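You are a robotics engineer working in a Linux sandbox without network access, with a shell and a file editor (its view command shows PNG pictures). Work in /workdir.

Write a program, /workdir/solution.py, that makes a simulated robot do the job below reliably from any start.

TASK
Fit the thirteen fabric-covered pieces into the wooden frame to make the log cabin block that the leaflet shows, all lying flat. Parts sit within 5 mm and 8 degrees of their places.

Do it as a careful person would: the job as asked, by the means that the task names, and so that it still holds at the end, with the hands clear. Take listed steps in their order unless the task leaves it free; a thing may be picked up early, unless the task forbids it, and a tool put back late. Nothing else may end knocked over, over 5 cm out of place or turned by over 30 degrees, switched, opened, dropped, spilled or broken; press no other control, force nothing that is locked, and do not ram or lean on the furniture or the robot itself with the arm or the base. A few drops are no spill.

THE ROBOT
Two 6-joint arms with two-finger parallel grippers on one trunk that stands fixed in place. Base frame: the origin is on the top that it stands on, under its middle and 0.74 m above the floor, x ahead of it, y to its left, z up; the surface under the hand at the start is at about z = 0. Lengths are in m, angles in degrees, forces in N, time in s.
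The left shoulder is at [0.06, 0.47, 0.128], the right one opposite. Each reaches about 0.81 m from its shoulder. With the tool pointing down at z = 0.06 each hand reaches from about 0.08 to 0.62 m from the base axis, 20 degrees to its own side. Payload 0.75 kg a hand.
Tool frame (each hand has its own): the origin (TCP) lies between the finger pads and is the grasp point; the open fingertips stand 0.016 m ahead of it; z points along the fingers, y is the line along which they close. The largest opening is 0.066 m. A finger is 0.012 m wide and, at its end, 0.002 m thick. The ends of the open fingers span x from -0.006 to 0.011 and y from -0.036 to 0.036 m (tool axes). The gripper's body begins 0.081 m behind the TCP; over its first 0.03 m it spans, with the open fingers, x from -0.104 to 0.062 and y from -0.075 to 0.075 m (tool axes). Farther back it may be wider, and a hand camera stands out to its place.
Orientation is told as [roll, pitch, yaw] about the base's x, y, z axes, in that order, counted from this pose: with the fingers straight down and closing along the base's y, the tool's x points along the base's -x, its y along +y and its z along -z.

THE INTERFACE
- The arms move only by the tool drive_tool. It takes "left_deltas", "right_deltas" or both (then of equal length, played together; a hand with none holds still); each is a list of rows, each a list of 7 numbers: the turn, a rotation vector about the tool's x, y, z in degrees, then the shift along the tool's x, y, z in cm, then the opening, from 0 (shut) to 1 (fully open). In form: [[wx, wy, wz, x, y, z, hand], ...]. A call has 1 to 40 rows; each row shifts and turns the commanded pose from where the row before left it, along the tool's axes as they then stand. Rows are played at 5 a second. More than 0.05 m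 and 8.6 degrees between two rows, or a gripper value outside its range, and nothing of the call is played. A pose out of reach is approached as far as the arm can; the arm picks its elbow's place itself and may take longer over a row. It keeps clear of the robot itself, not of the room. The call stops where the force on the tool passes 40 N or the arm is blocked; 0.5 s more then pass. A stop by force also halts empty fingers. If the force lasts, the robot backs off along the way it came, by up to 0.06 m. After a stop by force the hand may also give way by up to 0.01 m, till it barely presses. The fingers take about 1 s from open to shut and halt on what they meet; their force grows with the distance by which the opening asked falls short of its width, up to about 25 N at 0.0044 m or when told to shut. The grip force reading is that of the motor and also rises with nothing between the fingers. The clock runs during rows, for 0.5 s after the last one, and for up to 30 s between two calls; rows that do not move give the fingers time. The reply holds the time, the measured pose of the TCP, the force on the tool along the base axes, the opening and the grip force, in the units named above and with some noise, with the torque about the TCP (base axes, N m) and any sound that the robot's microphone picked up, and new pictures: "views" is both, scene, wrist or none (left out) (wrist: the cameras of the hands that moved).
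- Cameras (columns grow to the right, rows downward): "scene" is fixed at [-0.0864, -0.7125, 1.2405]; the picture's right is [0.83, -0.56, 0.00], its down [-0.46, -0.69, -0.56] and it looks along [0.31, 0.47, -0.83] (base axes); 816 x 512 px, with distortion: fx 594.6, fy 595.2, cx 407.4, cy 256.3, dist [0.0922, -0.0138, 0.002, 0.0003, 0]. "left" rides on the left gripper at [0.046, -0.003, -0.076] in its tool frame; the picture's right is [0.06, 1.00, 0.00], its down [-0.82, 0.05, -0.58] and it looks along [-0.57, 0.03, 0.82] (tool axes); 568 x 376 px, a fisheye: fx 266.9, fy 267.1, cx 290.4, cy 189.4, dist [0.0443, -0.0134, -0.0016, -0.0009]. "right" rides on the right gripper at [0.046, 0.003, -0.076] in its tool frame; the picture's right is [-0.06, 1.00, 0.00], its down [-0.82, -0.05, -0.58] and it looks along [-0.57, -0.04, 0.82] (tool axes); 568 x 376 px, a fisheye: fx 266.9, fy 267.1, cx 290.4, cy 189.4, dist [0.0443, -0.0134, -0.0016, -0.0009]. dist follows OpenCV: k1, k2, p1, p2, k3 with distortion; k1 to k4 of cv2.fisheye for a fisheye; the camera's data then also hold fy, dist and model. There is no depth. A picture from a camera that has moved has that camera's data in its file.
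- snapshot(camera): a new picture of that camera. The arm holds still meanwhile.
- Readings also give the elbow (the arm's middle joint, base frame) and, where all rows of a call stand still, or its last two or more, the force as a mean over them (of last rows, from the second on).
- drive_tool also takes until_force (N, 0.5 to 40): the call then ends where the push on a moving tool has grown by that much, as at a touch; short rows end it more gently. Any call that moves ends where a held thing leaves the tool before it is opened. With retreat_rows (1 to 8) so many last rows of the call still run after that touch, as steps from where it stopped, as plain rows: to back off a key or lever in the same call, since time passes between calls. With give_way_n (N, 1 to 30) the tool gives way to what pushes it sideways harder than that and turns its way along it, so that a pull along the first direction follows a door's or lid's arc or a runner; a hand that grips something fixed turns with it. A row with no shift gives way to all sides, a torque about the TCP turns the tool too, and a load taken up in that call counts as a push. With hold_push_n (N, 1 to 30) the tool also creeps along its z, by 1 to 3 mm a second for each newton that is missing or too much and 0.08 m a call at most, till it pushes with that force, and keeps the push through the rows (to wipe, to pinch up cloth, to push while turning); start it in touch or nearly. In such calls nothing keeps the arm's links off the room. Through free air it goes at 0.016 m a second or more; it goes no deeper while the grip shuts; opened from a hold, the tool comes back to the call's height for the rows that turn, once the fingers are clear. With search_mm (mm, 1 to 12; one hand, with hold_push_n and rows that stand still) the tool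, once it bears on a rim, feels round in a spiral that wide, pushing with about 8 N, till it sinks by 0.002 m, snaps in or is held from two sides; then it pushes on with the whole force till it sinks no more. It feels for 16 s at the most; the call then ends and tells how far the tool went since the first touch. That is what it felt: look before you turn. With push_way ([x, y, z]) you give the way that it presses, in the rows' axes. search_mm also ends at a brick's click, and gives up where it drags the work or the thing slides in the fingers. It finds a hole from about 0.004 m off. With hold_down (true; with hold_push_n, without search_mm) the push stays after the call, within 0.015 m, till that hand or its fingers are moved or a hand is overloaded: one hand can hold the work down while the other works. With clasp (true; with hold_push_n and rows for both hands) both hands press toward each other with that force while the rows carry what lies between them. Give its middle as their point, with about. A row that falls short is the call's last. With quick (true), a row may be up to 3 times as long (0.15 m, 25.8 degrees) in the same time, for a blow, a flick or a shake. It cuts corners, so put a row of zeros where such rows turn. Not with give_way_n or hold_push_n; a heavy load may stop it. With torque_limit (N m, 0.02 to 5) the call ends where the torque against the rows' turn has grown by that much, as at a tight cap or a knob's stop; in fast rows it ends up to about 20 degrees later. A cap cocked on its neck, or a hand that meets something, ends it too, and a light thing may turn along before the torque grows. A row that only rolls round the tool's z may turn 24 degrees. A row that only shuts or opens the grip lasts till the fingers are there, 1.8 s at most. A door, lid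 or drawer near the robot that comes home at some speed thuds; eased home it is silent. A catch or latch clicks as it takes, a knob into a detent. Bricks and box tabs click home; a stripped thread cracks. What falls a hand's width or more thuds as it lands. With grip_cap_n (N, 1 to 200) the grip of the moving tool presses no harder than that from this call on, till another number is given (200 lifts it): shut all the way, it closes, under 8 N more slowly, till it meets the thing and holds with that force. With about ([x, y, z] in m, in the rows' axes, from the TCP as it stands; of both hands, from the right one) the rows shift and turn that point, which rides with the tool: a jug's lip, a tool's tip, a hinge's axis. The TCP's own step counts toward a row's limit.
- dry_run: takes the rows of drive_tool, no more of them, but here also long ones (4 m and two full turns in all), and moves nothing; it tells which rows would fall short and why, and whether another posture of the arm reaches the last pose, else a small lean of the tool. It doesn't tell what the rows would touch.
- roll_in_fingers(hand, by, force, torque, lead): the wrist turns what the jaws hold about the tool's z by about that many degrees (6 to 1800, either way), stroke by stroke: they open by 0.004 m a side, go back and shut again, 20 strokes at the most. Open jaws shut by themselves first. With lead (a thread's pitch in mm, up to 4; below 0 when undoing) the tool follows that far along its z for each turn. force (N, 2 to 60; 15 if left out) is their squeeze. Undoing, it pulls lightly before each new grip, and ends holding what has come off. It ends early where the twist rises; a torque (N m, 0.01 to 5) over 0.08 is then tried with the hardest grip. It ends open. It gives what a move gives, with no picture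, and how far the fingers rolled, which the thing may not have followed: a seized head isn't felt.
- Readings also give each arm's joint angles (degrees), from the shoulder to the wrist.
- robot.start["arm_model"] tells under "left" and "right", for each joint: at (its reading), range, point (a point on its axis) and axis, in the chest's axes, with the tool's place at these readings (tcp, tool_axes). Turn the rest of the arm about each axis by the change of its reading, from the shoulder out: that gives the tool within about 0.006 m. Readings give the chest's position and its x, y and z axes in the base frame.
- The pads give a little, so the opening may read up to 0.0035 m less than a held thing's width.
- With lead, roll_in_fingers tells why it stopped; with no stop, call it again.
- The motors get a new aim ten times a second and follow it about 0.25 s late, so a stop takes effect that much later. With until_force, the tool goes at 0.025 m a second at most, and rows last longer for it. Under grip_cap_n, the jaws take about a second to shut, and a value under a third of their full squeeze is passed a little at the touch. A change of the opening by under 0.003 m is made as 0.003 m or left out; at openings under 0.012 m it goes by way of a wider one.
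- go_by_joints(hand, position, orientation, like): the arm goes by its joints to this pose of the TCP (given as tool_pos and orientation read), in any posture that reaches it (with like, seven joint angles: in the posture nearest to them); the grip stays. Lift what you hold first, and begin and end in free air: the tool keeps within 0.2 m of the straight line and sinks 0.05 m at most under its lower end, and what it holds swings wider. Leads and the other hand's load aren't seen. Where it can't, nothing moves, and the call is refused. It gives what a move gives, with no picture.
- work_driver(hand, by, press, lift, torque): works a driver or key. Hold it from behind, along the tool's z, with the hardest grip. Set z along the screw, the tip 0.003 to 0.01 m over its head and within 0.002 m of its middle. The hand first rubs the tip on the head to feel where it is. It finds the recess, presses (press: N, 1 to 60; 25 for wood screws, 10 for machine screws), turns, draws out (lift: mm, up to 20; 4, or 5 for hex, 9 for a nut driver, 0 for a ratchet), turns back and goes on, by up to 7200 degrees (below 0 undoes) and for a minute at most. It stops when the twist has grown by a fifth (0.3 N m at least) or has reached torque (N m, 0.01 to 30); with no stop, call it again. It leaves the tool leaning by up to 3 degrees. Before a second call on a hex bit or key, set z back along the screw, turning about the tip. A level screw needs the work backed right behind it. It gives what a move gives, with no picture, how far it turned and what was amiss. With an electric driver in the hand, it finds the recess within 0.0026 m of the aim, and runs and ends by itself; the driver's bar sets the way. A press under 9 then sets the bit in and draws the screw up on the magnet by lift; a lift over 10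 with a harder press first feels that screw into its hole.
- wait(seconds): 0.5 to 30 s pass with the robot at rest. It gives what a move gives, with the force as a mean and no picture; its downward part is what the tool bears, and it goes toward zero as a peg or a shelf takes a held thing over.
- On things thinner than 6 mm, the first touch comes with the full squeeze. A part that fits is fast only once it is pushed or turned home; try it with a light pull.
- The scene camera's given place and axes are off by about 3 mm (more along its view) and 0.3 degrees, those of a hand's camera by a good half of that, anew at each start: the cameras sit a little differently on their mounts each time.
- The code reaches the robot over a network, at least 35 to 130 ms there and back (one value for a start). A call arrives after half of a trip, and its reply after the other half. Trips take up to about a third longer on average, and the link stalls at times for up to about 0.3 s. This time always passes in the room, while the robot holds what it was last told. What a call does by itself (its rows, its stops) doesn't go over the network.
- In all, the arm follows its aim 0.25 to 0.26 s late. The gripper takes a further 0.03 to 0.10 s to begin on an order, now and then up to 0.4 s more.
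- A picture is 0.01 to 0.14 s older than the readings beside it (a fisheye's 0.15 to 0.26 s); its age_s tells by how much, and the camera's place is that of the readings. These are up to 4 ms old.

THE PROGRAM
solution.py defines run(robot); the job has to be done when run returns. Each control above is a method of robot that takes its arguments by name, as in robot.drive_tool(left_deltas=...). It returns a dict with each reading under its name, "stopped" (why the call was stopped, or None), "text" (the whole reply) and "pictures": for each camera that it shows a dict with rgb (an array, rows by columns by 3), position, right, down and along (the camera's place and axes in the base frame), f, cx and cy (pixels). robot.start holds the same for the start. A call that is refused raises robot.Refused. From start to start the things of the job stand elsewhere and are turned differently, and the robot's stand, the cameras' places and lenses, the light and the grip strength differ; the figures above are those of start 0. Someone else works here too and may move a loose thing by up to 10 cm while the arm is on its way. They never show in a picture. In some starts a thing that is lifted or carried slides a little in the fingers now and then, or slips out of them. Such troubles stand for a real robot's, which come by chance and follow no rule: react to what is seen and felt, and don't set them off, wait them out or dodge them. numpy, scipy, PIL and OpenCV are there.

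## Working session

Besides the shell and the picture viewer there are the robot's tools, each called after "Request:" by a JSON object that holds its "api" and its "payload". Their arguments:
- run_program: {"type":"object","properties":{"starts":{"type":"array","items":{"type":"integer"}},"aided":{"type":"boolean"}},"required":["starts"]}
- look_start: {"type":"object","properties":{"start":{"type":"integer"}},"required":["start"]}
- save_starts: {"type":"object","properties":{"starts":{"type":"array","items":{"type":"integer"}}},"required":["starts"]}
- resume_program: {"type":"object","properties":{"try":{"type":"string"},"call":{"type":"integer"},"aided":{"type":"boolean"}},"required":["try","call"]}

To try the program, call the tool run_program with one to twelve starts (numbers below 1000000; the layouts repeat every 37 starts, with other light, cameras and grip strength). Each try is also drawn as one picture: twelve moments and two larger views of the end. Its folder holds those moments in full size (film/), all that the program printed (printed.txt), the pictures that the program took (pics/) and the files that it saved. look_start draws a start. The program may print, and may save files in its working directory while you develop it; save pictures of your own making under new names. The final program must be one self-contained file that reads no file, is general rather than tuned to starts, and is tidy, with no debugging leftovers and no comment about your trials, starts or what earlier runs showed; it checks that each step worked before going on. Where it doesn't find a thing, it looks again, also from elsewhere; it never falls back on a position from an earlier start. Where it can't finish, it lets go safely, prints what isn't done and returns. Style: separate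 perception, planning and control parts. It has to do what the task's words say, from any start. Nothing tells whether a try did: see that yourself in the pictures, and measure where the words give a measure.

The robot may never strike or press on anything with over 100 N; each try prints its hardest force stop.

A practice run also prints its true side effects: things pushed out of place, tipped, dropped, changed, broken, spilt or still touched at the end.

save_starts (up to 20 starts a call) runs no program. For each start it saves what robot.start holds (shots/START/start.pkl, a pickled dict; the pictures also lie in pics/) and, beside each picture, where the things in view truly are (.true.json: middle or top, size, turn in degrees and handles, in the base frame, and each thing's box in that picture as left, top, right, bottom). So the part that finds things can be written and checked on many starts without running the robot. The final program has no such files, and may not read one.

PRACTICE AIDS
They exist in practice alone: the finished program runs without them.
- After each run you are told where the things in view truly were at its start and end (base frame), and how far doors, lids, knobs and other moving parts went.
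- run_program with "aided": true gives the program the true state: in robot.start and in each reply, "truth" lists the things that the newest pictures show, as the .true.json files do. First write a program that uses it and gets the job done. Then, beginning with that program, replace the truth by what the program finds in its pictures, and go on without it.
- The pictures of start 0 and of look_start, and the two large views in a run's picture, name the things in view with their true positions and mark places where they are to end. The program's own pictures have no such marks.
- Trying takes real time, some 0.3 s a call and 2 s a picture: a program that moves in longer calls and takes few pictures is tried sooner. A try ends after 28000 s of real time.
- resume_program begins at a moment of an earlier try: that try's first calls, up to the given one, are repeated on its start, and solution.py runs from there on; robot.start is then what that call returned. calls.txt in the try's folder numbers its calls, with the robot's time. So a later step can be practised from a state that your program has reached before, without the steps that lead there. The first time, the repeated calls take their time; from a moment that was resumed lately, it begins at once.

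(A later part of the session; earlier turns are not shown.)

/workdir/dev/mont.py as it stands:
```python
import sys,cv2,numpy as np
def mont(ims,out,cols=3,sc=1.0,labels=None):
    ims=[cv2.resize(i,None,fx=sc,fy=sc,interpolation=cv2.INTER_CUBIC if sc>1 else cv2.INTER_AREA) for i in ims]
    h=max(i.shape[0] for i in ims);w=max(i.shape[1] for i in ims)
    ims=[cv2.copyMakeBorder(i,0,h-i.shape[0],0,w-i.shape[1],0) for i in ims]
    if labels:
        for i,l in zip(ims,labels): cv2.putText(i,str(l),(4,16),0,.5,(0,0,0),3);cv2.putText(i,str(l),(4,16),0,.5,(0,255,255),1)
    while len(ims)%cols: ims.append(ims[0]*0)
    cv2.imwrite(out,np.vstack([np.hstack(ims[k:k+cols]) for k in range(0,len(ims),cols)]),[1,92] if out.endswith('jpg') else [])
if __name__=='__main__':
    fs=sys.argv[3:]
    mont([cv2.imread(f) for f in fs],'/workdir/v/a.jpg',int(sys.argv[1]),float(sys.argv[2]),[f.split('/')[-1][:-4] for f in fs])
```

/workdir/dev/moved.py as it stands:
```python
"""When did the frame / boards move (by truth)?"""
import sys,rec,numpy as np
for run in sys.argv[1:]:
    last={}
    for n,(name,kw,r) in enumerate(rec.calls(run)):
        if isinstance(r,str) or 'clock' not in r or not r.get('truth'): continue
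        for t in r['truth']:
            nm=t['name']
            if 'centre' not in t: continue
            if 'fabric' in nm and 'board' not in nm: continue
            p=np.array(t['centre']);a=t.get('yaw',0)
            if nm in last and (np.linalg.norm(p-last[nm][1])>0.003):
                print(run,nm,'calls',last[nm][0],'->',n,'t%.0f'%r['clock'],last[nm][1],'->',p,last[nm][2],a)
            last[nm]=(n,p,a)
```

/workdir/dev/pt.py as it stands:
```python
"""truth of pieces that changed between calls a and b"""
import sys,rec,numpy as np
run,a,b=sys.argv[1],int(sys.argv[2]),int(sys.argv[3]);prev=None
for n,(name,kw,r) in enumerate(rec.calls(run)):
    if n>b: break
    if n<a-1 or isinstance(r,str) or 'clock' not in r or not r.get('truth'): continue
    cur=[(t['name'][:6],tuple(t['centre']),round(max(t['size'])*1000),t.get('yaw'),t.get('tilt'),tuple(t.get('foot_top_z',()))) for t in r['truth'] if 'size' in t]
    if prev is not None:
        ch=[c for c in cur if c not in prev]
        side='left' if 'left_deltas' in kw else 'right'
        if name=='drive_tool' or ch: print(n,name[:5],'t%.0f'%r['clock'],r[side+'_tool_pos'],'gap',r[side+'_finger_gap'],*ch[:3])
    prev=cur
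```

```bash
cd /workdir; dev/show 017_start27 630 740; cd dev; python3 pt.py 017_start27 630 740; python3 moved.py 017_start26 017_start27 017_start28 017_start29 017_start31 017_start32
```

```text
632 t947 plan teal 2 right direct 1 lean -24 along 0.00 twist 0 roll 0
635 t948 frame q0.94 n824 g11 [ 0.6  0.8 -0.2| 0.18 -0.11 -0.10]
635 t948 piece q0.98 n91 g11 [-3.4 -0.3  2.0|-3.54 -31.77  0.35] c0.95 l0.99
635 t948 trouble piece=teal 2 why=it needs another grip
638 t963 plan teal 2 right direct 1 lean -24 along 0.00 twist 0 roll 0
641 t965 frame q0.82 n339 g11 [ 0.7 -0.0 -0.8| 0.11  0.02 -0.46]
641 t965 piece q0.89 n107 g11 [ 0.8 -0.2 -0.3|-1.81  2.58 -0.45] c0.98 l0.96
644 t968 near q0.98 n0 g1 [ 0.2  0.1  0.0|-0.00 -0.00 -0.22]
646 t971 shut gap=0.0237
648 t973 held q0.96 n0 g1 [ 2.3  0.1 -0.8| 0.24 -0.32 -0.54] hand [-2.4  0.1 23.8|-0.13 23.57  0.58]
652 t989 trouble piece=teal 2 why=injected slip
692 t1045 find frame q0.90 [304.  28.] 2.3
692 t1045 find leaflet q0.95 [543.  28.] 1.0
692 t1045 survey missing []
694 t1062 plan teal 2 left direct 1 lean 0 along 0.00 twist 0 roll 0
697 t1064 frame q0.76 n454 g11 [ 0.4 -0.2 -0.3| 0.14 -0.18  0.29]
697 t1064 piece q0.89 n84 g11 [ 0.6 -2.5 -2.9|-0.13  0.36 -0.49] c0.95 l0.97
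697 t1064 trouble piece=teal 2 why=there is no room for the fingers beside it
699 t1068 plan teal 2 left direct 0 lean 0 along 0.00 twist 0 roll 0
702 t1070 frame q0.77 n467 g11 [ 0.1 -0.1 -0.3| 0.09 -0.25  0.24]
702 t1070 piece q0.95 n89 g11 [-0.2  0.1  0.7|-0.21 -1.34  0.08] c0.94 l0.99
702 t1070 trouble piece=teal 2 why=there is no room for the fingers beside it
704 t1075 plan teal 2 left direct 0 lean 0 along 0.00 twist 0 roll 0
707 t1077 frame q0.72 n439 g11 [ 0.3 -0.1 -0.3| 0.10 -0.00  0.02]
707 t1077 piece q0.94 n86 g11 [ 0.3 -0.2 -1.0| 0.24  1.28 -0.13] c0.93 l0.98
707 t1077 trouble piece=teal 2 why=there is no room for the fingers beside it
709 t1081 plan teal 2 left direct 0 lean 0 along 0.00 twist 0 roll 0
712 t1083 frame q0.73 n436 g11 [ 0.1 -0.1 -0.3| 0.13 -0.06  0.05]
712 t1083 piece q0.95 n82 g11 [-0.2 -0.0  0.7|-0.75 -2.29  0.29] c0.92 l0.96
712 t1083 trouble piece=teal 2 why=there is no room for the fingers beside it
714 t1088 plan teal 2 left direct 0 lean 0 along 0.00 twist 0 roll 0
717 t1090 frame q0.82 n489 g11 [-0.1  0.9 -0.0|-0.20 -0.08  0.26]
717 t1090 piece q0.84 n83 g11 [ 0.2 -0.0 -0.5| 0.01  3.59 -0.41] c0.95 l0.97
717 t1090 trouble piece=teal 2 why=there is no room for the fingers beside it
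719 t1094 plan teal 2 left direct 0 lean 0 along 0.00 twist 0 roll 0
722 t1096 frame q0.77 n453 g11 [ 0.1 -0.8 -0.3| 0.13 -0.23  0.14]
722 t1096 piece q0.92 n83 g11 [-0.2  0.0  1.0|-0.36 -5.07  0.78] c0.92 l0.95
722 t1096 trouble piece=teal 2 why=there is no room for the fingers beside it
724 t1101 plan teal 2 left direct 0 lean 0 along 0.00 twist 0 roll 0
727 t1103 frame q0.80 n505 g11 [ 0.2  0.3 -0.1|-0.13 -0.02  0.01]
727 t1103 piece q0.89 n87 g11 [ 0.1  0.0 -0.8| 0.29  3.95 -0.53] c0.93 l0.97
727 t1103 trouble piece=teal 2 why=there is no room for the fingers beside it
729 t1107 plan teal 2 left direct 0 lean 0 along 0.00 twist 0 roll 0
732 t1109 frame q0.72 n438 g11 [ 0.1 -0.4 -0.3| 0.08 -0.08  0.03]
732 t1109 piece q0.93 n86 g11 [-0.0 -0.2 -0.3| 0.31  0.24 -0.29] c0.92 l0.96
732 t1109 trouble piece=teal 2 why=there is no room for the fingers beside it

632 drive t947 [0.2362, -0.1258, 0.0954] gap 0.0655
634 drive t948 [0.2719, -0.104, 0.0794] gap 0.0655
637 drive t958 [0.2943, -0.0783, 0.0928] gap 0.0655
638 drive t963 [0.2988, -0.0703, 0.101] gap 0.0655
640 drive t965 [0.2634, -0.087, 0.0875] gap 0.0655
642 drive t967 [0.2743, -0.0728, 0.0633] gap 0.0356
643 drive t968 [0.276, -0.0731, 0.0625] gap 0.0356
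645 drive t970 [0.2745, -0.0719, 0.0477] gap 0.0356
646 drive t971 [0.2747, -0.0722, 0.0474] gap 0.0237 ('short ', (0.285, -0.073, 0.025), 50, -46.0, 43, (-0.002, 0.051))
647 drive t973 [0.2767, -0.0733, 0.0848] gap 0.0237 ('short ', (0.286, -0.073, 0.062), 50, -47.0, 44, (0.036, 0.088))
650 drive t986 [0.2045, 0.0306, 0.0793] gap 0.0237 ('short ', (0.206, 0.029, 0.057), 50, 100.0, 12, (0.041, 0.072))
651 drive t988 [0.1956, 0.0389, 0.0789] gap 0.0335 ('short ', (0.192, 0.025, 0.012), 50, 98.0, 90, (0.0, 0.025))
652 drive t989 [0.1956, 0.0396, 0.0794] gap 0.0
653 drive t990 [0.1955, 0.0398, 0.0796] gap 0.0
654 drive t992 [0.1952, 0.0401, 0.0796] gap 0.0309
656 drive t1000 [0.3243, -0.4705, 0.2352] gap 0.0309
658 drive t1005 [0.3387, 0.1407, 0.2235] gap 0.066
661 drive t1008 [0.2206, 0.1143, 0.2427] gap 0.066 ('large ', (0.337, -0.223, 0.003), 260, -89.0, 0, (0.0, 0.006))
664 drive t1011 [0.1627, 0.2265, 0.2399] gap 0.066 ('small ', (0.34, 0.335, 0.003), 260, -90.0, 0, (0.0, 0.006))
667 drive t1015 [0.2354, 0.3384, 0.2408] gap 0.066
670 drive t1019 [0.4418, 0.3237, 0.2316] gap 0.066
673 drive t1022 [0.3204, 0.5025, 0.2377] gap 0.066
676 drive t1028 [0.3404, -0.1079, 0.2216] gap 0.066 ('large ', (0.337, -0.223, 0.003), 260, -89.0, 0, (0.0, 0.006))
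679 drive t1031 [0.221, -0.0788, 0.2447] gap 0.066
682 drive t1034 [0.1611, -0.1949, 0.238] gap 0.066
685 drive t1038 [0.2336, -0.3044, 0.2411] gap 0.066
688 drive t1041 [0.4393, -0.2895, 0.2341] gap 0.066
691 drive t1045 [0.3198, -0.4695, 0.2378] gap 0.066
694 drive t1062 [0.2314, 0.022, 0.1011] gap 0.066 ('large ', (0.337, -0.223, 0.003), 260, -89.0, 0, (0.0, 0.006))
696 drive t1064 [0.1948, 0.0201, 0.0832] gap 0.066
699 drive t1068 [0.2292, 0.0243, 0.0985] gap 0.066
701 drive t1070 [0.1965, 0.0207, 0.0832] gap 0.066
704 drive t1075 [0.2319, 0.027, 0.0998] gap 0.066
706 drive t1077 [0.1966, 0.0219, 0.0827] gap 0.066
709 drive t1081 [0.2351, 0.0261, 0.099] gap 0.066
711 drive t1083 [0.196, 0.0203, 0.0838] gap 0.066
714 drive t1088 [0.2328, 0.0284, 0.0981] gap 0.066
716 drive t1090 [0.1963, 0.0235, 0.0807] gap 0.066
719 drive t1094 [0.2342, 0.024, 0.0976] gap 0.066
721 drive t1096 [0.1953, 0.0184, 0.0831] gap 0.066
724 drive t1101 [0.2333, 0.0312, 0.0979] gap 0.066
726 drive t1103 [0.1956, 0.0257, 0.0849] gap 0.066
729 drive t1107 [0.2354, 0.027, 0.0987] gap 0.066
731 drive t1109 [0.1954, 0.019, 0.0836] gap 0.066
734 drive t1118 [0.317, 0.5004, 0.2354] gap 0.066 ('small ', (0.34, 0.335, 0.003), 260, -90.0, 0, (0.0, 0.006))
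```

```bash
cd /workdir; rm -f v/a.jpg; python3 dev/mont.py 1 1.0 runs/017_start27/n697_piece.jpg runs/017_start27/n702_piece.jpg; ls -la v/a.jpg
```

```text
-rw-r--r-- 1 agent agent 570668 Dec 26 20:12 v/a.jpg
```

View /workdir/v/a.jpg

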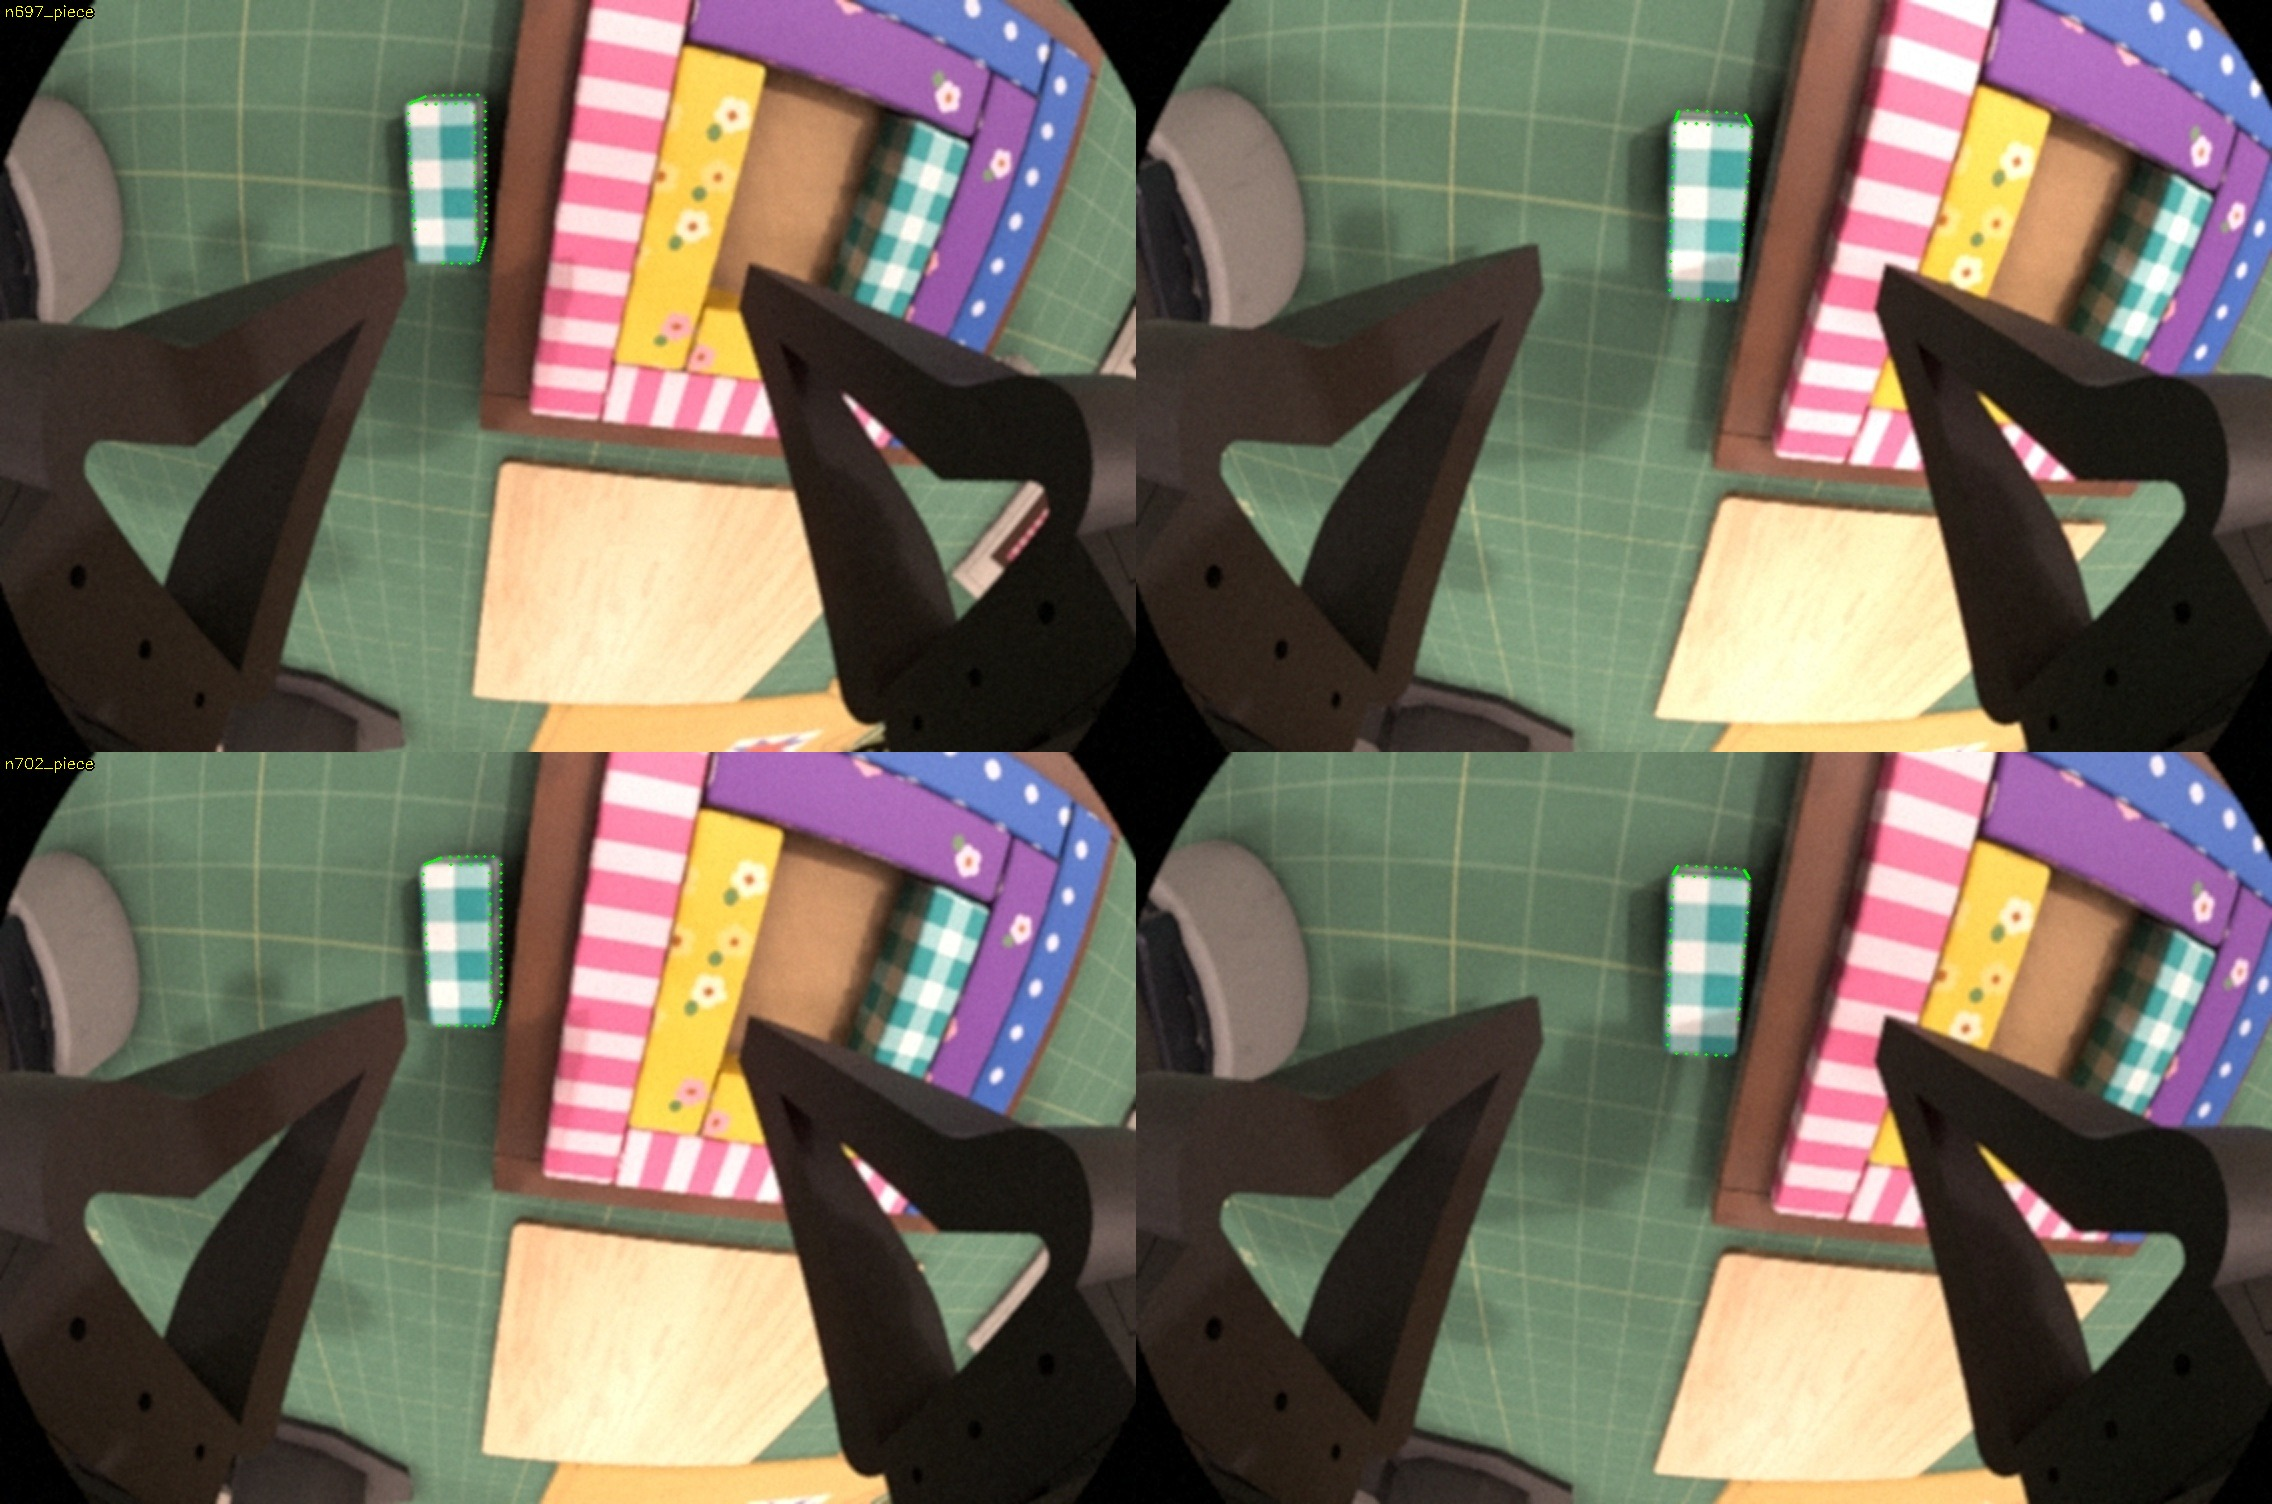

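```bash
cd /workdir; cat src/a_geom.py src/g_arm.py; cat dev/rec.py dev/ed.py dev/build.py; cat solution.py
```

```text
"""Fits the thirteen pieces of a log cabin block into their frame.

All poses are 4x4 matrices in the axes of the cutting mat's printed grid. The
hand cameras locate themselves on that grid, which corrects the arms' readings.
"""
import heapq
import itertools
from dataclasses import dataclass, replace

import cv2
import numpy as np
from scipy.spatial import cKDTree
from scipy.spatial.transform import Rotation

MM = 0.001
DEG = np.pi / 180
X, Y, Z = np.eye(3)

GRID_PITCH = 25.4 * MM
GRID_HEIGHT = 0.6 * MM
CELL = 25 * MM
PIECE_HEIGHT = 20 * MM
PADDING = 0.5 * MM
BOARD_HEIGHT = 6 * MM
FRAME_OUTER = 211 * MM
FRAME_INNER = 176 * MM
FRAME_HEIGHT = 20 * MM
FRAME_FLOOR = 10 * MM
FINGERTIP = 16 * MM
FULL_OPENING = 66 * MM


# ---------------------------------------------------------------------------
# Geometry
# ---------------------------------------------------------------------------

def turn(vector):
    return cv2.Rodrigues(np.asarray(vector, float))[0]


def turn_vector(matrix):
    return Rotation.from_matrix(matrix).as_rotvec()


def pose(position=(0, 0, 0), axes=np.eye(3)):
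    result = np.eye(4)
    result[:3, :3] = axes
    result[:3, 3] = position
    return result


def inverse(a):
    return pose(-a[:3, :3].T @ a[:3, 3], a[:3, :3].T)


def transform(a, points):
    return np.asarray(points) @ a[:3, :3].T + a[:3, 3]


def difference(a, b):
    """The shift and the turn, along the common axes, that take pose b to pose a."""
    return np.r_[a[:3, 3] - b[:3, 3], turn_vector(a[:3, :3] @ b[:3, :3].T)]


def nudged(a, step):
    return pose(a[:3, 3] + step[:3], turn(step[3:]) @ a[:3, :3])


def shifted(a, shift):
    return pose(a[:3, 3] + shift, a[:3, :3])


def at_height(a, height):
    return shifted(a, Z * (height - a[2, 3]))


def flat_pose(x, y, z, yaw):
    return pose((x, y, z), turn(Z * yaw))


def turned_about(a, quarters):
    return a @ pose(axes=turn(Z * quarters * np.pi / 2))


def flattened(a):
    return flat_pose(*a[:2, 3], 0, yaw_of(a))


def yaw_of(a):
    return np.arctan2(a[1, 0], a[0, 0])


def roll_of(a):
    return np.arctan2(a[2, 1], a[2, 2])


def wrapped(value, period=2 * np.pi):
    return (value + period / 2) % period - period / 2


def unit(vectors):
    return vectors / (np.linalg.norm(vectors, axis=-1, keepdims=True) + 1e-12)


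# ---------------------------------------------------------------------------
# Control: one arm
# ---------------------------------------------------------------------------

class Trouble(Exception):
    """A step could not be made or did not work."""


class Friction:
    """Learns how far each joint trails its command: a sag, plus friction against the way it last moved."""

    def __init__(self):
        self.state = np.array([[0, 0.2], [0.4, 0.7], [0, 0.55], [0, 0.2], [0, 0.25], [0, 0.25]]) * DEG
        self.covariance = np.tile(np.diag([0.4 * DEG, 0.12 * DEG]) ** 2, (6, 1, 1))

    def lag(self, way):
        return self.state[:, 0] + self.state[:, 1] * way

    def learn(self, way, lag, travel):
        self.covariance += np.diag([0.02 * DEG + min(0.01 * travel, 0.2 * DEG), 0.01 * DEG]) ** 2
        slope = np.c_[np.ones(6), way]
        spread = np.einsum("jab,jb->ja", self.covariance, slope)
        noise = 0.05 * DEG + min(0.01 * travel, 0.15 * DEG)
        gain = spread / ((spread * slope).sum(1, keepdims=True) + noise ** 2)
        self.state += gain * (lag - self.lag(way))[:, None]
        self.covariance -= gain[:, :, None] * spread[:, None, :]


class Arm:
    def __init__(self, robot, side, scene):
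        self.robot, self.side = robot, side
        self.kinematics = Kinematics(robot.start, side)
        self.aim = tool_reading(robot.start, side)
        self.calibration = Calibration(self.kinematics, inverse(self.aim) @ View(robot.start["pictures"][side]).pose)
        self.reach = Reach(self.calibration, scene)
        self.friction = Friction()
        self.way = np.zeros(6)
        self.opening = FULL_OPENING
        self.mat = self.held = None
        self.read(robot.start)

    def read(self, reply):
        self.reading = tool_reading(reply, self.side)
        joints = np.array(reply[self.side + "_joint angles"])[Kinematics.JOINTS] * DEG
        solved = self.kinematics.solve(self.reading, joints)
        self.joints = joints if solved is None else solved
        self.gap = reply[self.side + "_finger_gap"]

    @property
    def tool(self):
        return self.calibration.tool(self.joints)

    @property
    def grips(self):
        return self.opening == 0 and self.gap > 15 * MM

    def develop(self, picture):
        """The view of a picture just taken; it also refines the calibration."""
        view = View(picture)
        view.pose = self.tool @ self.calibration.mount
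        located = locate_on_grid(view)
        view.on_grid = located is not None and self.calibration.update(self.joints, *located)
        view.pose = self.tool @ self.calibration.mount
        view.mask_fingers(self.calibration.mount, self.gap)
        mat = mat_colour(view.rgb) if view.on_grid or self.mat is None else None
        self.mat = self.mat if mat is None else mat
        view.materials = material_maps(view.rgb, self.mat)
        return view

    def look(self):
        return self.develop(self.robot.snapshot(camera=self.side)["pictures"][self.side])

    def joints_toward(self, tool, near):
        """The joint readings for a pose, drawn toward the shoulder as far as it lies out of reach."""
        inward = unit((self.kinematics.points[0] - tool[:3, 3]) * (1, 1, 0))
        for shift in np.arange(0, 50, 2) * MM:
            joints = self.calibration.joints(shifted(tool, inward * shift), near)
            if joints is not None and joints[2] > STRAIGHT_ELBOW + 9 * DEG:
                return joints
        raise Trouble("it is out of reach")

    def rows(self, path, longest=1):
        """Rows that lead the joints through these true poses in spite of their lag, the last aim, and the joints' ways."""
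        rows, aim, way, joints, anchor = [], self.aim, self.way, self.joints, self.joints
        for tool in path:
            joints = self.joints_toward(tool, joints)
            moves = np.abs(joints - anchor) > 0.04 * DEG
            way, anchor = np.where(moves, np.sign(joints - anchor), way), np.where(moves, joints, anchor)
            aimed = np.clip(joints + self.friction.lag(way), *(self.kinematics.limits + np.array([1, -1]) * DEG).T)
            if np.abs(aimed - joints).max() > 5 * DEG:
                raise Trouble("a joint is at its end")
            target = self.kinematics.forward(aimed)
            step = difference(target, aim)
            parts = int(max(np.linalg.norm(step[:3]) / (48 * MM), np.linalg.norm(step[3:]) / (8.3 * DEG)) / longest) + 1
            for target in line(aim, target, np.arange(1, parts + 1) / parts):
                local = inverse(aim) @ target
                rows.append([*(turn_vector(local[:3, :3]) / DEG).tolist(), *(local[:3, 3] * 100).tolist(),
                             float(self.opening / FULL_OPENING)])
                aim = target
        return rows, aim, way

    def can_follow(self, path, onward=(), opening=None):
        """Asks the robot whether it would meet itself or fall short on this path, and onward with that opening."""
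        try:
            rows = self.rows(path[::-1][::len(path) // 20 + 1][::-1] + list(onward), longest=10)[0]
            for row in rows[-len(onward):] if opening else ():
                row[6] = float(opening / FULL_OPENING)
            return "short" not in self.robot.dry_run(**{self.side + "_deltas": rows})["text"]
        except (Trouble, self.robot.Refused):
            return False

    def play(self, rows):
        for first in range(0, len(rows), 40):
            reply = self.robot.drive_tool(**{self.side + "_deltas": rows[first:first + 40]})
            self.read(reply)
            if reply["stopped"] or "short" in reply["text"] or "out of reach" in reply["text"]:
                self.aim, self.way = self.reading, np.zeros(6)
                raise Trouble(reply["stopped"] or "fell short")

    def still_rows(self, count):
        return [[0.0] * 6 + [float(self.opening / FULL_OPENING)]] * count

    def follow(self, path, rest=1, touching=False):
        before = self.joints
        rows, self.aim, self.way = self.rows(path)
        self.play(rows + self.still_rows(rest))
        aimed = self.kinematics.solve(self.aim, self.joints)
        if aimed is not None and not touching:
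            self.friction.learn(self.way, aimed - self.joints, np.abs(self.joints - before).max())

    def move(self, tool, rest=1, touching=False):
        self.follow(eased_line(self.tool, tool), rest, touching)

    def rise(self):
        if self.tool[2, 3] < TRAVEL_HEIGHT - 8 * MM:
            self.move(at_height(self.tool, TRAVEL_HEIGHT))

    def travel(self, tool, load=None, onward=(), opening=None):
        """Goes there if there is a clear route from which the poses onward can be reached too; returns whether it did."""
        self.rise()
        for path in itertools.islice(self.reach.routes(self.tool, tool, load), 4):
            if self.can_follow(path, onward, opening):
                self.follow(path)
                return True
        return False

    def settle(self, tool, shift=MM, angle=0.5 * DEG, tries=3):
        """Corrects the pose in free air until it is that near."""
        for _ in range(tries):
            miss = difference(tool, self.tool)
            if np.linalg.norm(miss[:3] * (1, 1, 0.7)) < shift and np.linalg.norm(miss[3:] * (0.7, 0.7, 1)) < angle:
                return
            self.follow(line(self.tool, tool, (0.3, 0.6, 0.85, 1)), rest=0)

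    def slide(self, start, end, way=Z, within=1.2 * MM, most=3 * MM):
        """Moves slowly while touching; then, till it is within so much of the end along that way, aims beyond it."""
        self.follow(slow_line(start, end), rest=0, touching=True)
        trim = 0.0
        for _ in range(4):
            miss = (end - self.tool)[:3, 3] @ way
            if abs(miss) < within or abs(trim) >= most:
                return
            trim = np.clip(trim + 0.6 * miss, -most, most)
            self.follow([shifted(end, way * trim)], rest=0, touching=True)

    def set_opening(self, opening):
        self.opening = opening
        self.play(self.still_rows(1))


"""Recording proxy and offline replay."""
import pickle,numpy as np,cv2,zlib
def pack(r):
    r=dict(r)
    if r.get('pictures'):
        r['pictures']={k:{**p,'rgb':cv2.imencode('.png',np.ascontiguousarray(p['rgb']))[1]} for k,p in r['pictures'].items()}
    return r
def unpack(r):
    r=dict(r)
    if r.get('pictures'):
        r['pictures']={k:{**p,'rgb':cv2.imdecode(p['rgb'],1)} for k,p in r['pictures'].items()}
    return r
class Rec:
    def __init__(s,robot):
        s.robot=robot;s.start=robot.start;s.Refused=robot.Refused;s.f=open('log.pkl','wb');pickle.dump(('start',{},pack(s.start)),s.f);s.n=0;s.last=s.start
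    def __getattr__(s,name):
        def call(**kw):
            s.n+=1
            try: r=getattr(s.robot,name)(**kw)
            except s.Refused as e:
                pickle.dump((name,kw,str(e)),s.f);s.f.flush();raise
            pickle.dump((name,kw,pack(r)),s.f);s.f.flush()
            if 'clock' in r: s.last=r
            if r.get('truth'): s.truth=r['truth']
            return r
        return call
def calls(run):
    with open(f'/workdir/runs/{run}/log.pkl','rb') as f:
        while True:
            try: yield pickle.load(f)
            except EOFError: return
class End(BaseException): pass
class Replay:
    class Refused(Exception): pass
    def __init__(s,run):
        s.it=calls(run);s.start=unpack(next(s.it)[2]);s.n=0;s.last=s.start
    def __getattr__(s,name):
        def call(**kw):
            s.n+=1
            try: n,k,r=next(s.it)
            except StopIteration: raise End('log ends')
            if n!=name: raise End(f'diverged at {s.n}: {name} vs {n}')
            if isinstance(r,str): raise s.Refused(r)
            if 'clock' in r: s.last=r
            if r.get('truth'): s.truth=r['truth']
            return unpack(r)
        return call
def sub(f,a,b):
    f='/workdir/src/'+dict(a='a_geom',b='b_cam',c='c_colour',d='d_block',e='e_model',f='f_plan',g='g_arm',h='h_job')[f]+'.py'
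    s=open(f).read();assert s.count(a)==1,(f,s.count(a),a);open(f,'w').write(s.replace(a,b))
def between(f,a,b,new):
    f='/workdir/src/'+dict(a='a_geom',b='b_cam',c='c_colour',d='d_block',e='e_model',f='f_plan',g='g_arm',h='h_job')[f]+'.py'
    s=open(f).read();assert s.count(a)==1,(f,a);i=s.index(a);j=s.index(b,i+1) if b else len(s);open(f,'w').write(s[:i]+new+s[j:])
import glob
open('/workdir/dev/sol.py','w').write(''.join(open(f).read() for f in sorted(glob.glob('/workdir/src/[a-z]_*.py'))).rstrip()+'\n')
import sys; sys.path.insert(0,'/workdir/dev'); import wrap
def run(robot):
    wrap.inject(robot,0.12,int(robot.start['left_tool_pos'][0]*1e4+robot.start['right_tool_pos'][2]*1e6),5)
    wrap.run(robot)
```

```bash
cd /workdir; cat src/c_colour.py; dev/show 017_start28 760 830
```

```text
# ---------------------------------------------------------------------------
# Perception: materials and outlines
# ---------------------------------------------------------------------------

# Hue and its tolerance in degrees, and the least saturation, in log chroma about white.
HUES = {"blue": (127, 18, 0.19), "purple": (58, 9, 0.3), "pink": (31, 18, 0.12), "red": (1, 10, 0.2),
        "teal": (180, 14, 0.13), "yellow": (-85, 16, 0.37), "wood": (-77, 34, 0.11), "rail": (-29, 14, 0.16),
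        "mat": (-140, 26, 0.2)}
WHITE_IN_PRINT = ("pink", "teal", "red")
WHITE_OVER_MAT = np.array([0.29, 0.0, 0.18])


def ramp(value, zero, one):
    return np.clip((value - zero) / (one - zero), 0, 1).astype(np.float32)


def mat_colour(rgb):
    """The mat's log colour, which serves as the camera's white balance; None if too little of it shows."""
    mat = mat_mask(rgb)
    return np.median(np.log(rgb[mat] + 4.0), 0) if mat.sum() > 4000 else None


def material_maps(rgb, mat):
    """For each material, how much each pixel looks like it, from 0 to 1."""
    log = np.log(cv2.GaussianBlur(rgb.astype(np.float32), (0, 0), 0.7) + 4) - mat.astype(np.float32)
    light = log.mean(-1)
    red, green, blue = np.moveaxis(log - WHITE_OVER_MAT.astype(np.float32), -1, 0)
    saturation, hue = np.hypot(red - green, blue - green), np.arctan2(blue - green, red - green) / DEG
    lit = ramp(light, -1.3, -0.9)
    maps = {name: lit * ramp(saturation, 0.7 * least, 1.3 * least) * ramp(np.abs(wrapped(hue - aim, 360)), width + 3, width - 3)
            for name, (aim, width, least) in HUES.items()}
    maps["white"] = ramp(saturation + 0.04 * ramp(light, 0.1, 0.4), 0.16, 0.1) * ramp(light, -0.35, 0.05)
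    maps["wood"] *= 1 - maps["yellow"]
    maps["ground"], maps["light"] = np.maximum(maps["mat"], maps["wood"]), 1.5 * light
    return maps


@dataclass
class Box:
    pose: np.ndarray
    size: np.ndarray
    material: str

    def edge_points(self, spacing):
        """Points along the twelve edges, and the edges' directions."""
        points, ways = [], []
        for axis in range(3):
            length = self.size[axis] - 5 * MM
            steps = np.linspace(-length / 2, length / 2, max(2, round(length / spacing) + 1))
            for signs in itertools.product((-0.5, 0.5), repeat=2):
                middle = np.insert(signs, axis, 0) * self.size
                points.append(middle + np.outer(steps, np.eye(3)[axis]))
                ways.append(np.tile(np.eye(3)[axis], (len(steps), 1)))
        return transform(self.pose, np.vstack(points)), np.vstack(ways) @ self.pose[:3, :3].T

    def entry(self, origin, rays):
        """How far each ray goes before it enters the box (infinite if it misses), and the axis of that face."""
        origin, rays = transform(inverse(self.pose), origin), rays @ self.pose[:3, :3] + 1e-12
        first, second = (-self.size / 2 - origin) / rays, (self.size / 2 - origin) / rays
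        near, leave = np.minimum(first, second), np.maximum(first, second).min(-1)
        enter = near.max(-1)
        return np.where((enter < leave) & (enter > 0), enter, np.inf), near.argmax(-1)

    def distance(self, points):
        outside = np.abs(transform(inverse(self.pose), points)) - self.size / 2
        return np.linalg.norm(np.maximum(outside, 0), axis=-1) + np.minimum(outside.max(-1), 0)

    def ground_distance(self, points):
        """The distance as seen from above, for a box that lies about level."""
        return self.distance(points * (1, 1, 0) + Z * self.pose[2, 3])

    def placed(self, parent):
        return Box(parent @ self.pose, self.size, self.material)


def cast(view, pixels, boxes):
    """The material first met behind each pixel, whether its face points up, and its distance."""
    rays = view.rays(pixels)
    material, upward, distance = np.full(len(rays), "ground", "U8"), np.zeros(len(rays)), np.full(len(rays), 9.0)
    for box in boxes:
        reach, face = box.entry(view.pose[:3, 3], rays)
        nearer = reach < distance
        material[nearer], upward[nearer], distance[nearer] = box.material, np.abs(box.pose[2, face[nearer]]), reach[nearer]
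    return material, upward > 0.7, distance


class Outline:
    """The borders between materials, and the creases, that a group of boxes would show in a view."""

    def __init__(self, view, boxes, where, others, spacing):
        self.view = view
        boxes = [box.placed(where) for box in boxes]
        points, ways = (np.vstack(part) for part in zip(*(box.edge_points(spacing) for box in boxes)))
        pixels = view.project(points)
        normals = unit(view.project(points + ways * MM) - pixels)[:, ::-1] * (1, -1)
        probes = pixels + np.array([0, -0.5, 0.5, -3.5, 3.5])[:, None, None] * normals
        material, top, distance = (part.reshape(5, -1) for part in cast(view, probes.reshape(-1, 2), [*boxes, *others]))
        seen = view.shows(pixels) & (distance[0] > np.linalg.norm(points - view.pose[:3, 3], axis=1) - MM)
        border = material[1] != material[2]
        keep = seen & (border | (top[1] != top[2])) & (material[1:3] == material[3:]).all(0)
        self.trust = np.where((top[1:3] != top[3:]).any(0), 0.1, np.where(border & (top[1] | top[2]), 1, 0.4))[keep]
        self.sides = np.where(border, material[1:3], np.where(top[1:3], "light", ""))[:, keep].T
        points, self.pixels, self.normals = points[keep], pixels[keep], normals[keep]
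        moves = [transform(nudged(where, step) @ inverse(where), points) for step in np.eye(6) * 1e-5]
        self.slope = np.array([((view.project(move) - self.pixels) * self.normals).sum(1) for move in moves]).T / 1e-5

    def across(self, offsets):
        return self.pixels[:, None] + self.normals[:, None] * offsets[:, None]

    def step_profile(self, reach, width):
        """For each point and whole-pixel offset, how well the materials change there as they should."""
        pixels = self.across(np.arange(-reach - width + 0.5, reach + width))
        maps, before = self.view.materials, np.zeros(pixels.shape[:2], np.float32)
        white = sample(maps["white"], pixels)
        for names, sign in zip(self.sides.T, (1, -1)):
            for name in set(names) - {""}:
                rows = names == name
                likeness = sample(maps[name], pixels[rows])
                before[rows] += sign * (np.maximum(likeness, 0.6 * white[rows]) if name in WHITE_IN_PRINT else likeness)
        total = np.pad(np.cumsum(before, 1), ((0, 0), (1, 0)))
        return np.clip((2 * total[:, width:-width] - total[:, :-2 * width] - total[:, 2 * width:]) / width, -0.5, 1)

    def measure(self):
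        """For each point: the offset of the sharpest change of colour, its weight, its say, and whether it is as foretold."""
        steps = np.arange(-3, 3.1, 0.5)
        colours = sample(self.view.smooth, self.across(steps))
        change = colours[:, -3:].mean(1) - colours[:, :3].mean(1)
        rate = np.einsum("nkc,nc->nk", colours[:, 2:] - colours[:, :-2], unit(change))
        rate = np.maximum(rate - 0.5 * rate.max(1, keepdims=True), 0) + 1e-6
        offsets = rate @ steps[1:-1] / rate.sum(1)
        match = ramp(self.step_profile(1, 3).max(1), 0.05, 0.4)
        weight = self.trust * match * ramp(np.linalg.norm(change, axis=1), 10, 40)
        return offsets, weight, self.trust, (match > 0.5) & (np.abs(offsets) < 1.2)


@dataclass
class Fit:
    pose: np.ndarray
    covariance: np.ndarray
    quality: float
    support: float
    likeness: float = 0.0


def search_outlines(outlines, spread, offset, rng):
    """The step that best lays the outlines on the pictures' borders, by the cross-entropy method."""
    reach, prior = 24, np.linalg.inv(spread)
    profile = np.vstack([outline.step_profile(reach, 4) for outline in outlines])
    slope, trust = np.vstack([outline.slope for outline in outlines]), np.concatenate([outline.trust for outline in outlines])
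    mean, scatter, index = offset, spread * 1.5, np.arange(len(slope))
    for _ in range(7):
        steps = mean + rng.standard_normal((1200, 6)) @ np.linalg.cholesky(scatter).T
        column = np.clip(np.rint(steps @ slope.T) + reach, 0, 2 * reach).astype(int)
        score = 80 * profile[index, column] @ trust / trust.sum() - 0.5 * (((steps - offset) @ prior) * (steps - offset)).sum(1)
        best = steps[np.argsort(-score)[:40]]
        mean, scatter = best.mean(0), 1.3 * np.cov(best.T) + 1e-3 * spread
    return mean


def on_table(shift, angle):
    """The spread of a thing that stands flat on the table."""
    return [shift, shift, 0.2 * MM, 0.1 * DEG, 0.1 * DEG, angle]


def fit_boxes(views, boxes, guess, spread, others=(), spacing=2.5 * MM):
    """Fits the pose of a rigid group of boxes. spread: the guess's deviations along its own axes."""
    own_axes = np.kron(np.eye(2), guess[:3, :3])
    spread = own_axes @ np.diag(np.square(spread)) @ own_axes.T
    prior, rng, where = np.linalg.inv(spread), np.random.default_rng(0), guess
    for scale in (None, None, 2.0, 1.0, 0.7, 0.7):
        around = [box.placed(where @ inverse(guess)) for box in others]
        outlines = [Outline(view, boxes, where, around, spacing) for view in views]
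        outlines = [outline for outline in outlines if len(outline.trust) >= 8]
        if not outlines:
            return Fit(guess, spread, 0.0, 0)
        if scale is None:
            where = nudged(where, search_outlines(outlines, spread, difference(guess, where), rng))
            continue
        offsets, weight, say, agrees = (np.concatenate(part) for part in zip(*(outline.measure() for outline in outlines)))
        slope = np.vstack([outline.slope for outline in outlines])
        weighted = slope.T * 2 * weight / (1 + (offsets / scale) ** 2)
        covariance = np.linalg.inv(weighted @ slope + prior)
        where = nudged(where, covariance @ (weighted @ offsets + prior @ difference(guess, where)))
    return Fit(where, covariance, say @ agrees / max(say.sum(), 10), weight @ agrees)


# ---------------------------------------------------------------------------
# Perception: the fabrics' prints
# ---------------------------------------------------------------------------

def top_print(view, box):
    """The fine pattern on a box's top as from straight above, with shadows played down, and where the view shows it."""
    x, y = (np.arange(1.5 * MM - half, half - 1.5 * MM, 0.7 * MM) for half in box.size[:2] / 2)
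    pixels = view.project(transform(box.pose, np.stack(np.broadcast_arrays(x[None], y[:, None], box.size[2] / 2), -1)))
    colour, shown = np.log(sample(view.smooth, pixels) + 20), view.shows(pixels).astype(np.float32)
    colour = (colour - 0.65 * colour.mean(-1, keepdims=True)) * shown[..., None]
    fine, coarse = (cv2.GaussianBlur(colour, (0, 0), width) / (cv2.GaussianBlur(shown, (0, 0), width)[..., None] + 1e-6) for width in (1, 3))
    return fine - coarse, cv2.erode(shown, np.ones((3, 3), np.uint8)) > 0


def match_prints(prints_of, box, spread, starts):
    """Moves a box until the two prints that prints_of(box) gives agree. Returns their likeness and its pose.

    It begins at the best of the starts. These and the spread are steps of its top along its own axes.
    """
    top, free = pose(Z * box.size[2] / 2), np.flatnonzero(spread)
    probes = np.diag(np.r_[np.full(3, 0.25 * MM), DEG, np.full(2, 0.4 * MM / box.size[0])])[free]
    prior = np.diag(np.asarray(spread)[free] ** -2)

    def moved(step):
        return box.pose @ top @ pose(step[:3], turn(step[3:])) @ inverse(top)

    def compare(step, seen=None):
        (first, in_first), (second, in_second) = prints_of(replace(box, pose=moved(step)))
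        seen = in_first & in_second if seen is None else seen
        return unit(first[seen].ravel()) - unit(second[seen].ravel()), seen

    def likeness(step):
        miss, seen = compare(step)
        return float(1 - miss @ miss / 2) * min(1, seen.sum() / 200)

    start = np.array(max(starts, key=likeness), float)
    step = start.copy()
    for _ in range(7):
        miss, seen = compare(step)
        slope = np.array([(compare(step + probe, seen)[0] - compare(step - probe, seen)[0]) / (2 * probe.sum()) for probe in probes])
        weighted = slope * seen.sum() / 50 / (miss @ miss + 0.02)
        step[free] -= np.linalg.solve(weighted @ slope.T + prior, weighted @ miss + prior @ (step - start)[free])
    return likeness(step), moved(step)


def match_top(views, box, roll, pitch):
    """Raises a box, and tilts it by about so much, until two views agree on its top. Returns their likeness and its pose."""
    tilt = min(2 * pitch, 10 * MM / box.size[0])
    starts = itertools.product([0], [0], np.arange(-8, 23, 2) * MM, [0], (0, -tilt, tilt) if box.size[0] > 2 * CELL else [0], [0])
    likeness, where = match_prints(lambda moved: [top_print(view, moved) for view in views], box, [0, 0, 5 * MM, roll, pitch, 0], starts)
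    return likeness, where @ pose(-Z * PADDING)


def track_print(view, box, known, spread):
    """Lays a box's known print on what a view shows near it. Returns their likeness and its pose."""
    starts = itertools.product(np.arange(-4, 4.1, 4 / 3) * MM, np.array([0, -4, 4]) / 3 * MM, *[[0]] * 4)
    return match_prints(lambda moved: (known, top_print(view, moved)), box, spread, starts)


762 t1173 frame q0.90 n218 g1 [-0.5  1.5 -0.2| 0.02  0.13 -0.18]
762 t1173 held q0.97 n0 g1 [-0.5  0.1  0.4|-0.00  0.63  0.01] hand [-2.1  0.0 20.2|-0.02 13.43  0.16]
764 t1175 frame q0.86 n182 g1 [ 0.1  1.0 -0.1|-0.03  0.11 -0.07]
764 t1175 held q0.96 n0 g1 [-0.7  0.0  0.6|-0.02  0.69  0.01] hand [-1.5  0.1 19.4|-0.00 14.12  0.14]
768 t1181 step above [-0.2 -0.3 -0.4| 0.07 -0.02  0.24] F[ 2.  0. -5.]
770 t1185 step dipped [-0.9  0.7  0.9| 0.04  0.27 -0.18] F[-2.  0.  5.]
773 t1188 step pushed [-3.2  1.5  1.3| 0.01  0.66 -0.19] F[-0.  1.  2.]
774 t1190 step level [-3.0  1.9  1.0|-0.06  0.37 -0.26] F[12.  7. -1.]
775 t1191 step beside [-0.2 -2.2  1.6|-0.32 -0.03 -0.09] F[ 4.  1. -4.]
776 t1192 step home [-0.4 -0.9  0.7|-0.13 -0.02 -0.25] F[7. 4. 2.]
778 t1193 frame q0.44 n87 g1 [ 0.8 -0.9  0.5| 0.04  0.38 -0.90]
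778 t1193 held q0.93 n0 g1 [-1.2  0.0  1.0|-0.02  1.32  0.16] hand [-0.6  0.1 18.1|-0.02 15.44 -0.02]
778 t1193 inside misfit=[ 2.1 19.3 18.1]
780 t1196 frame q0.96 n190 g1 [ 0.2  1.1 -0.1|-0.05  0.24 -0.19]
780 t1196 held q0.93 n0 g1 [-0.7 -0.0  0.5|-0.02  0.84  0.01] hand [-0.1  0.1 17.5| 0.02 16.28 -0.03]
782 t1198 frame q0.91 n184 g1 [ 0.1 -0.0 -0.4| 0.01  0.24 -0.22]
782 t1198 held q0.96 n0 g1 [ 0.1  0.0 -0.2|-0.01 -0.10 -0.15] hand [-0.2  0.1 17.7| 0.04 16.17  0.12]
786 t1204 step above [-0.0  0.2  1.3| 0.24  0.02 -0.01] F[12.  6. -0.]
787 t1206 step dipped [-0.6 -1.0  1.4|-0.21 -0.01 -0.02] F[-0. -1.  4.]
788 t1208 step pushed [-2.1 -0.1  0.0|-0.07  0.49 -0.12] F[-16.  -7.  -3.]
791 t1211 step level [-2.6  0.7  0.5| 0.04  0.40 -0.22] F[1. 2. 3.]
792 t1213 step beside [-0.7 -1.3 -0.3|-0.21  0.00 -0.04] F[-13.  -8.  -2.]
793 t1214 step home [-0.8 -1.0  0.5|-0.13  0.21  0.12] F[-4. -4.  4.]
795 t1214 frame q0.85 n158 g1 [-0.3  0.1 -0.1|-0.12 -0.05 -0.01]
795 t1214 held q0.92 n0 g1 [-0.6  0.0  0.5|-0.05  0.60  0.12] hand [ 0.3  0.2 17.0| 0.01 16.78 -0.00]
795 t1214 inside misfit=[ 1.3 12.1 11.7]
802 t1221 frame q0.85 n547 g11 [ 0.1 -0.4 -0.0| 0.04  0.18 -0.16]
802 t1221 home q1.00 n41 g11 [ 0.2 -0.3 -0.0|-0.32  0.88  0.34] c0.95 l0.96
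802 t1221 result piece=white 2 misfit=[ 0.4  0.4 -0.4]
807 t1242 plan white 1 right direct 1 lean -16 along 0.00 twist 0 roll 0
810 t1244 piece q0.96 n70 g11 [-0.3  0.2  0.1|-0.77 -2.56  1.61] c0.99 l1.00
812 t1246 near q0.98 n0 g1 [-0.1 -0.2  0.0| 0.00  0.00  0.16]
814 t1249 shut gap=0.0237
816 t1251 held q0.95 n0 g1 [ 0.2  0.2  0.3|-0.03  0.81  0.07] hand [ 0.4  0.2 18.4| 0.02 16.60 -0.07]
820 t1264 frame q0.83 n269 g0 [-1.1 -0.5 -0.3|-0.08  0.05 -0.24]
820 t1264 held q0.94 n0 g0 [ 0.7 -0.1 -0.9| 0.03  0.10  0.15] hand [-0.0  0.1 19.4|-0.04 16.70 -0.21]
822 t1266 frame q0.80 n197 g0 [-0.4 -0.2 -0.3|-0.12  0.01 -0.45]
822 t1266 held q0.94 n0 g0 [ 2.1 -0.2 -1.8|-0.02 -1.63  0.29] hand [-1.5 -0.1 21.7| 0.01 15.07 -0.51]
823 t1268 step above [ 0.2  0.3 -0.5| 0.09  0.10 -0.28] F[5. 8. 0.]
824 t1270 step dipped [-0.3  0.5  0.8| 0.03 -0.13  0.10] F[-0. -1.  3.]
827 t1273 step pushed [-1.6 -0.8  1.9|-0.29  0.34 -0.13] F[3. 8. 4.]
830 t1277 step level [-2.9 -1.5  3.1|-0.74  0.79 -0.15] F[-1. -2.  9.]
```

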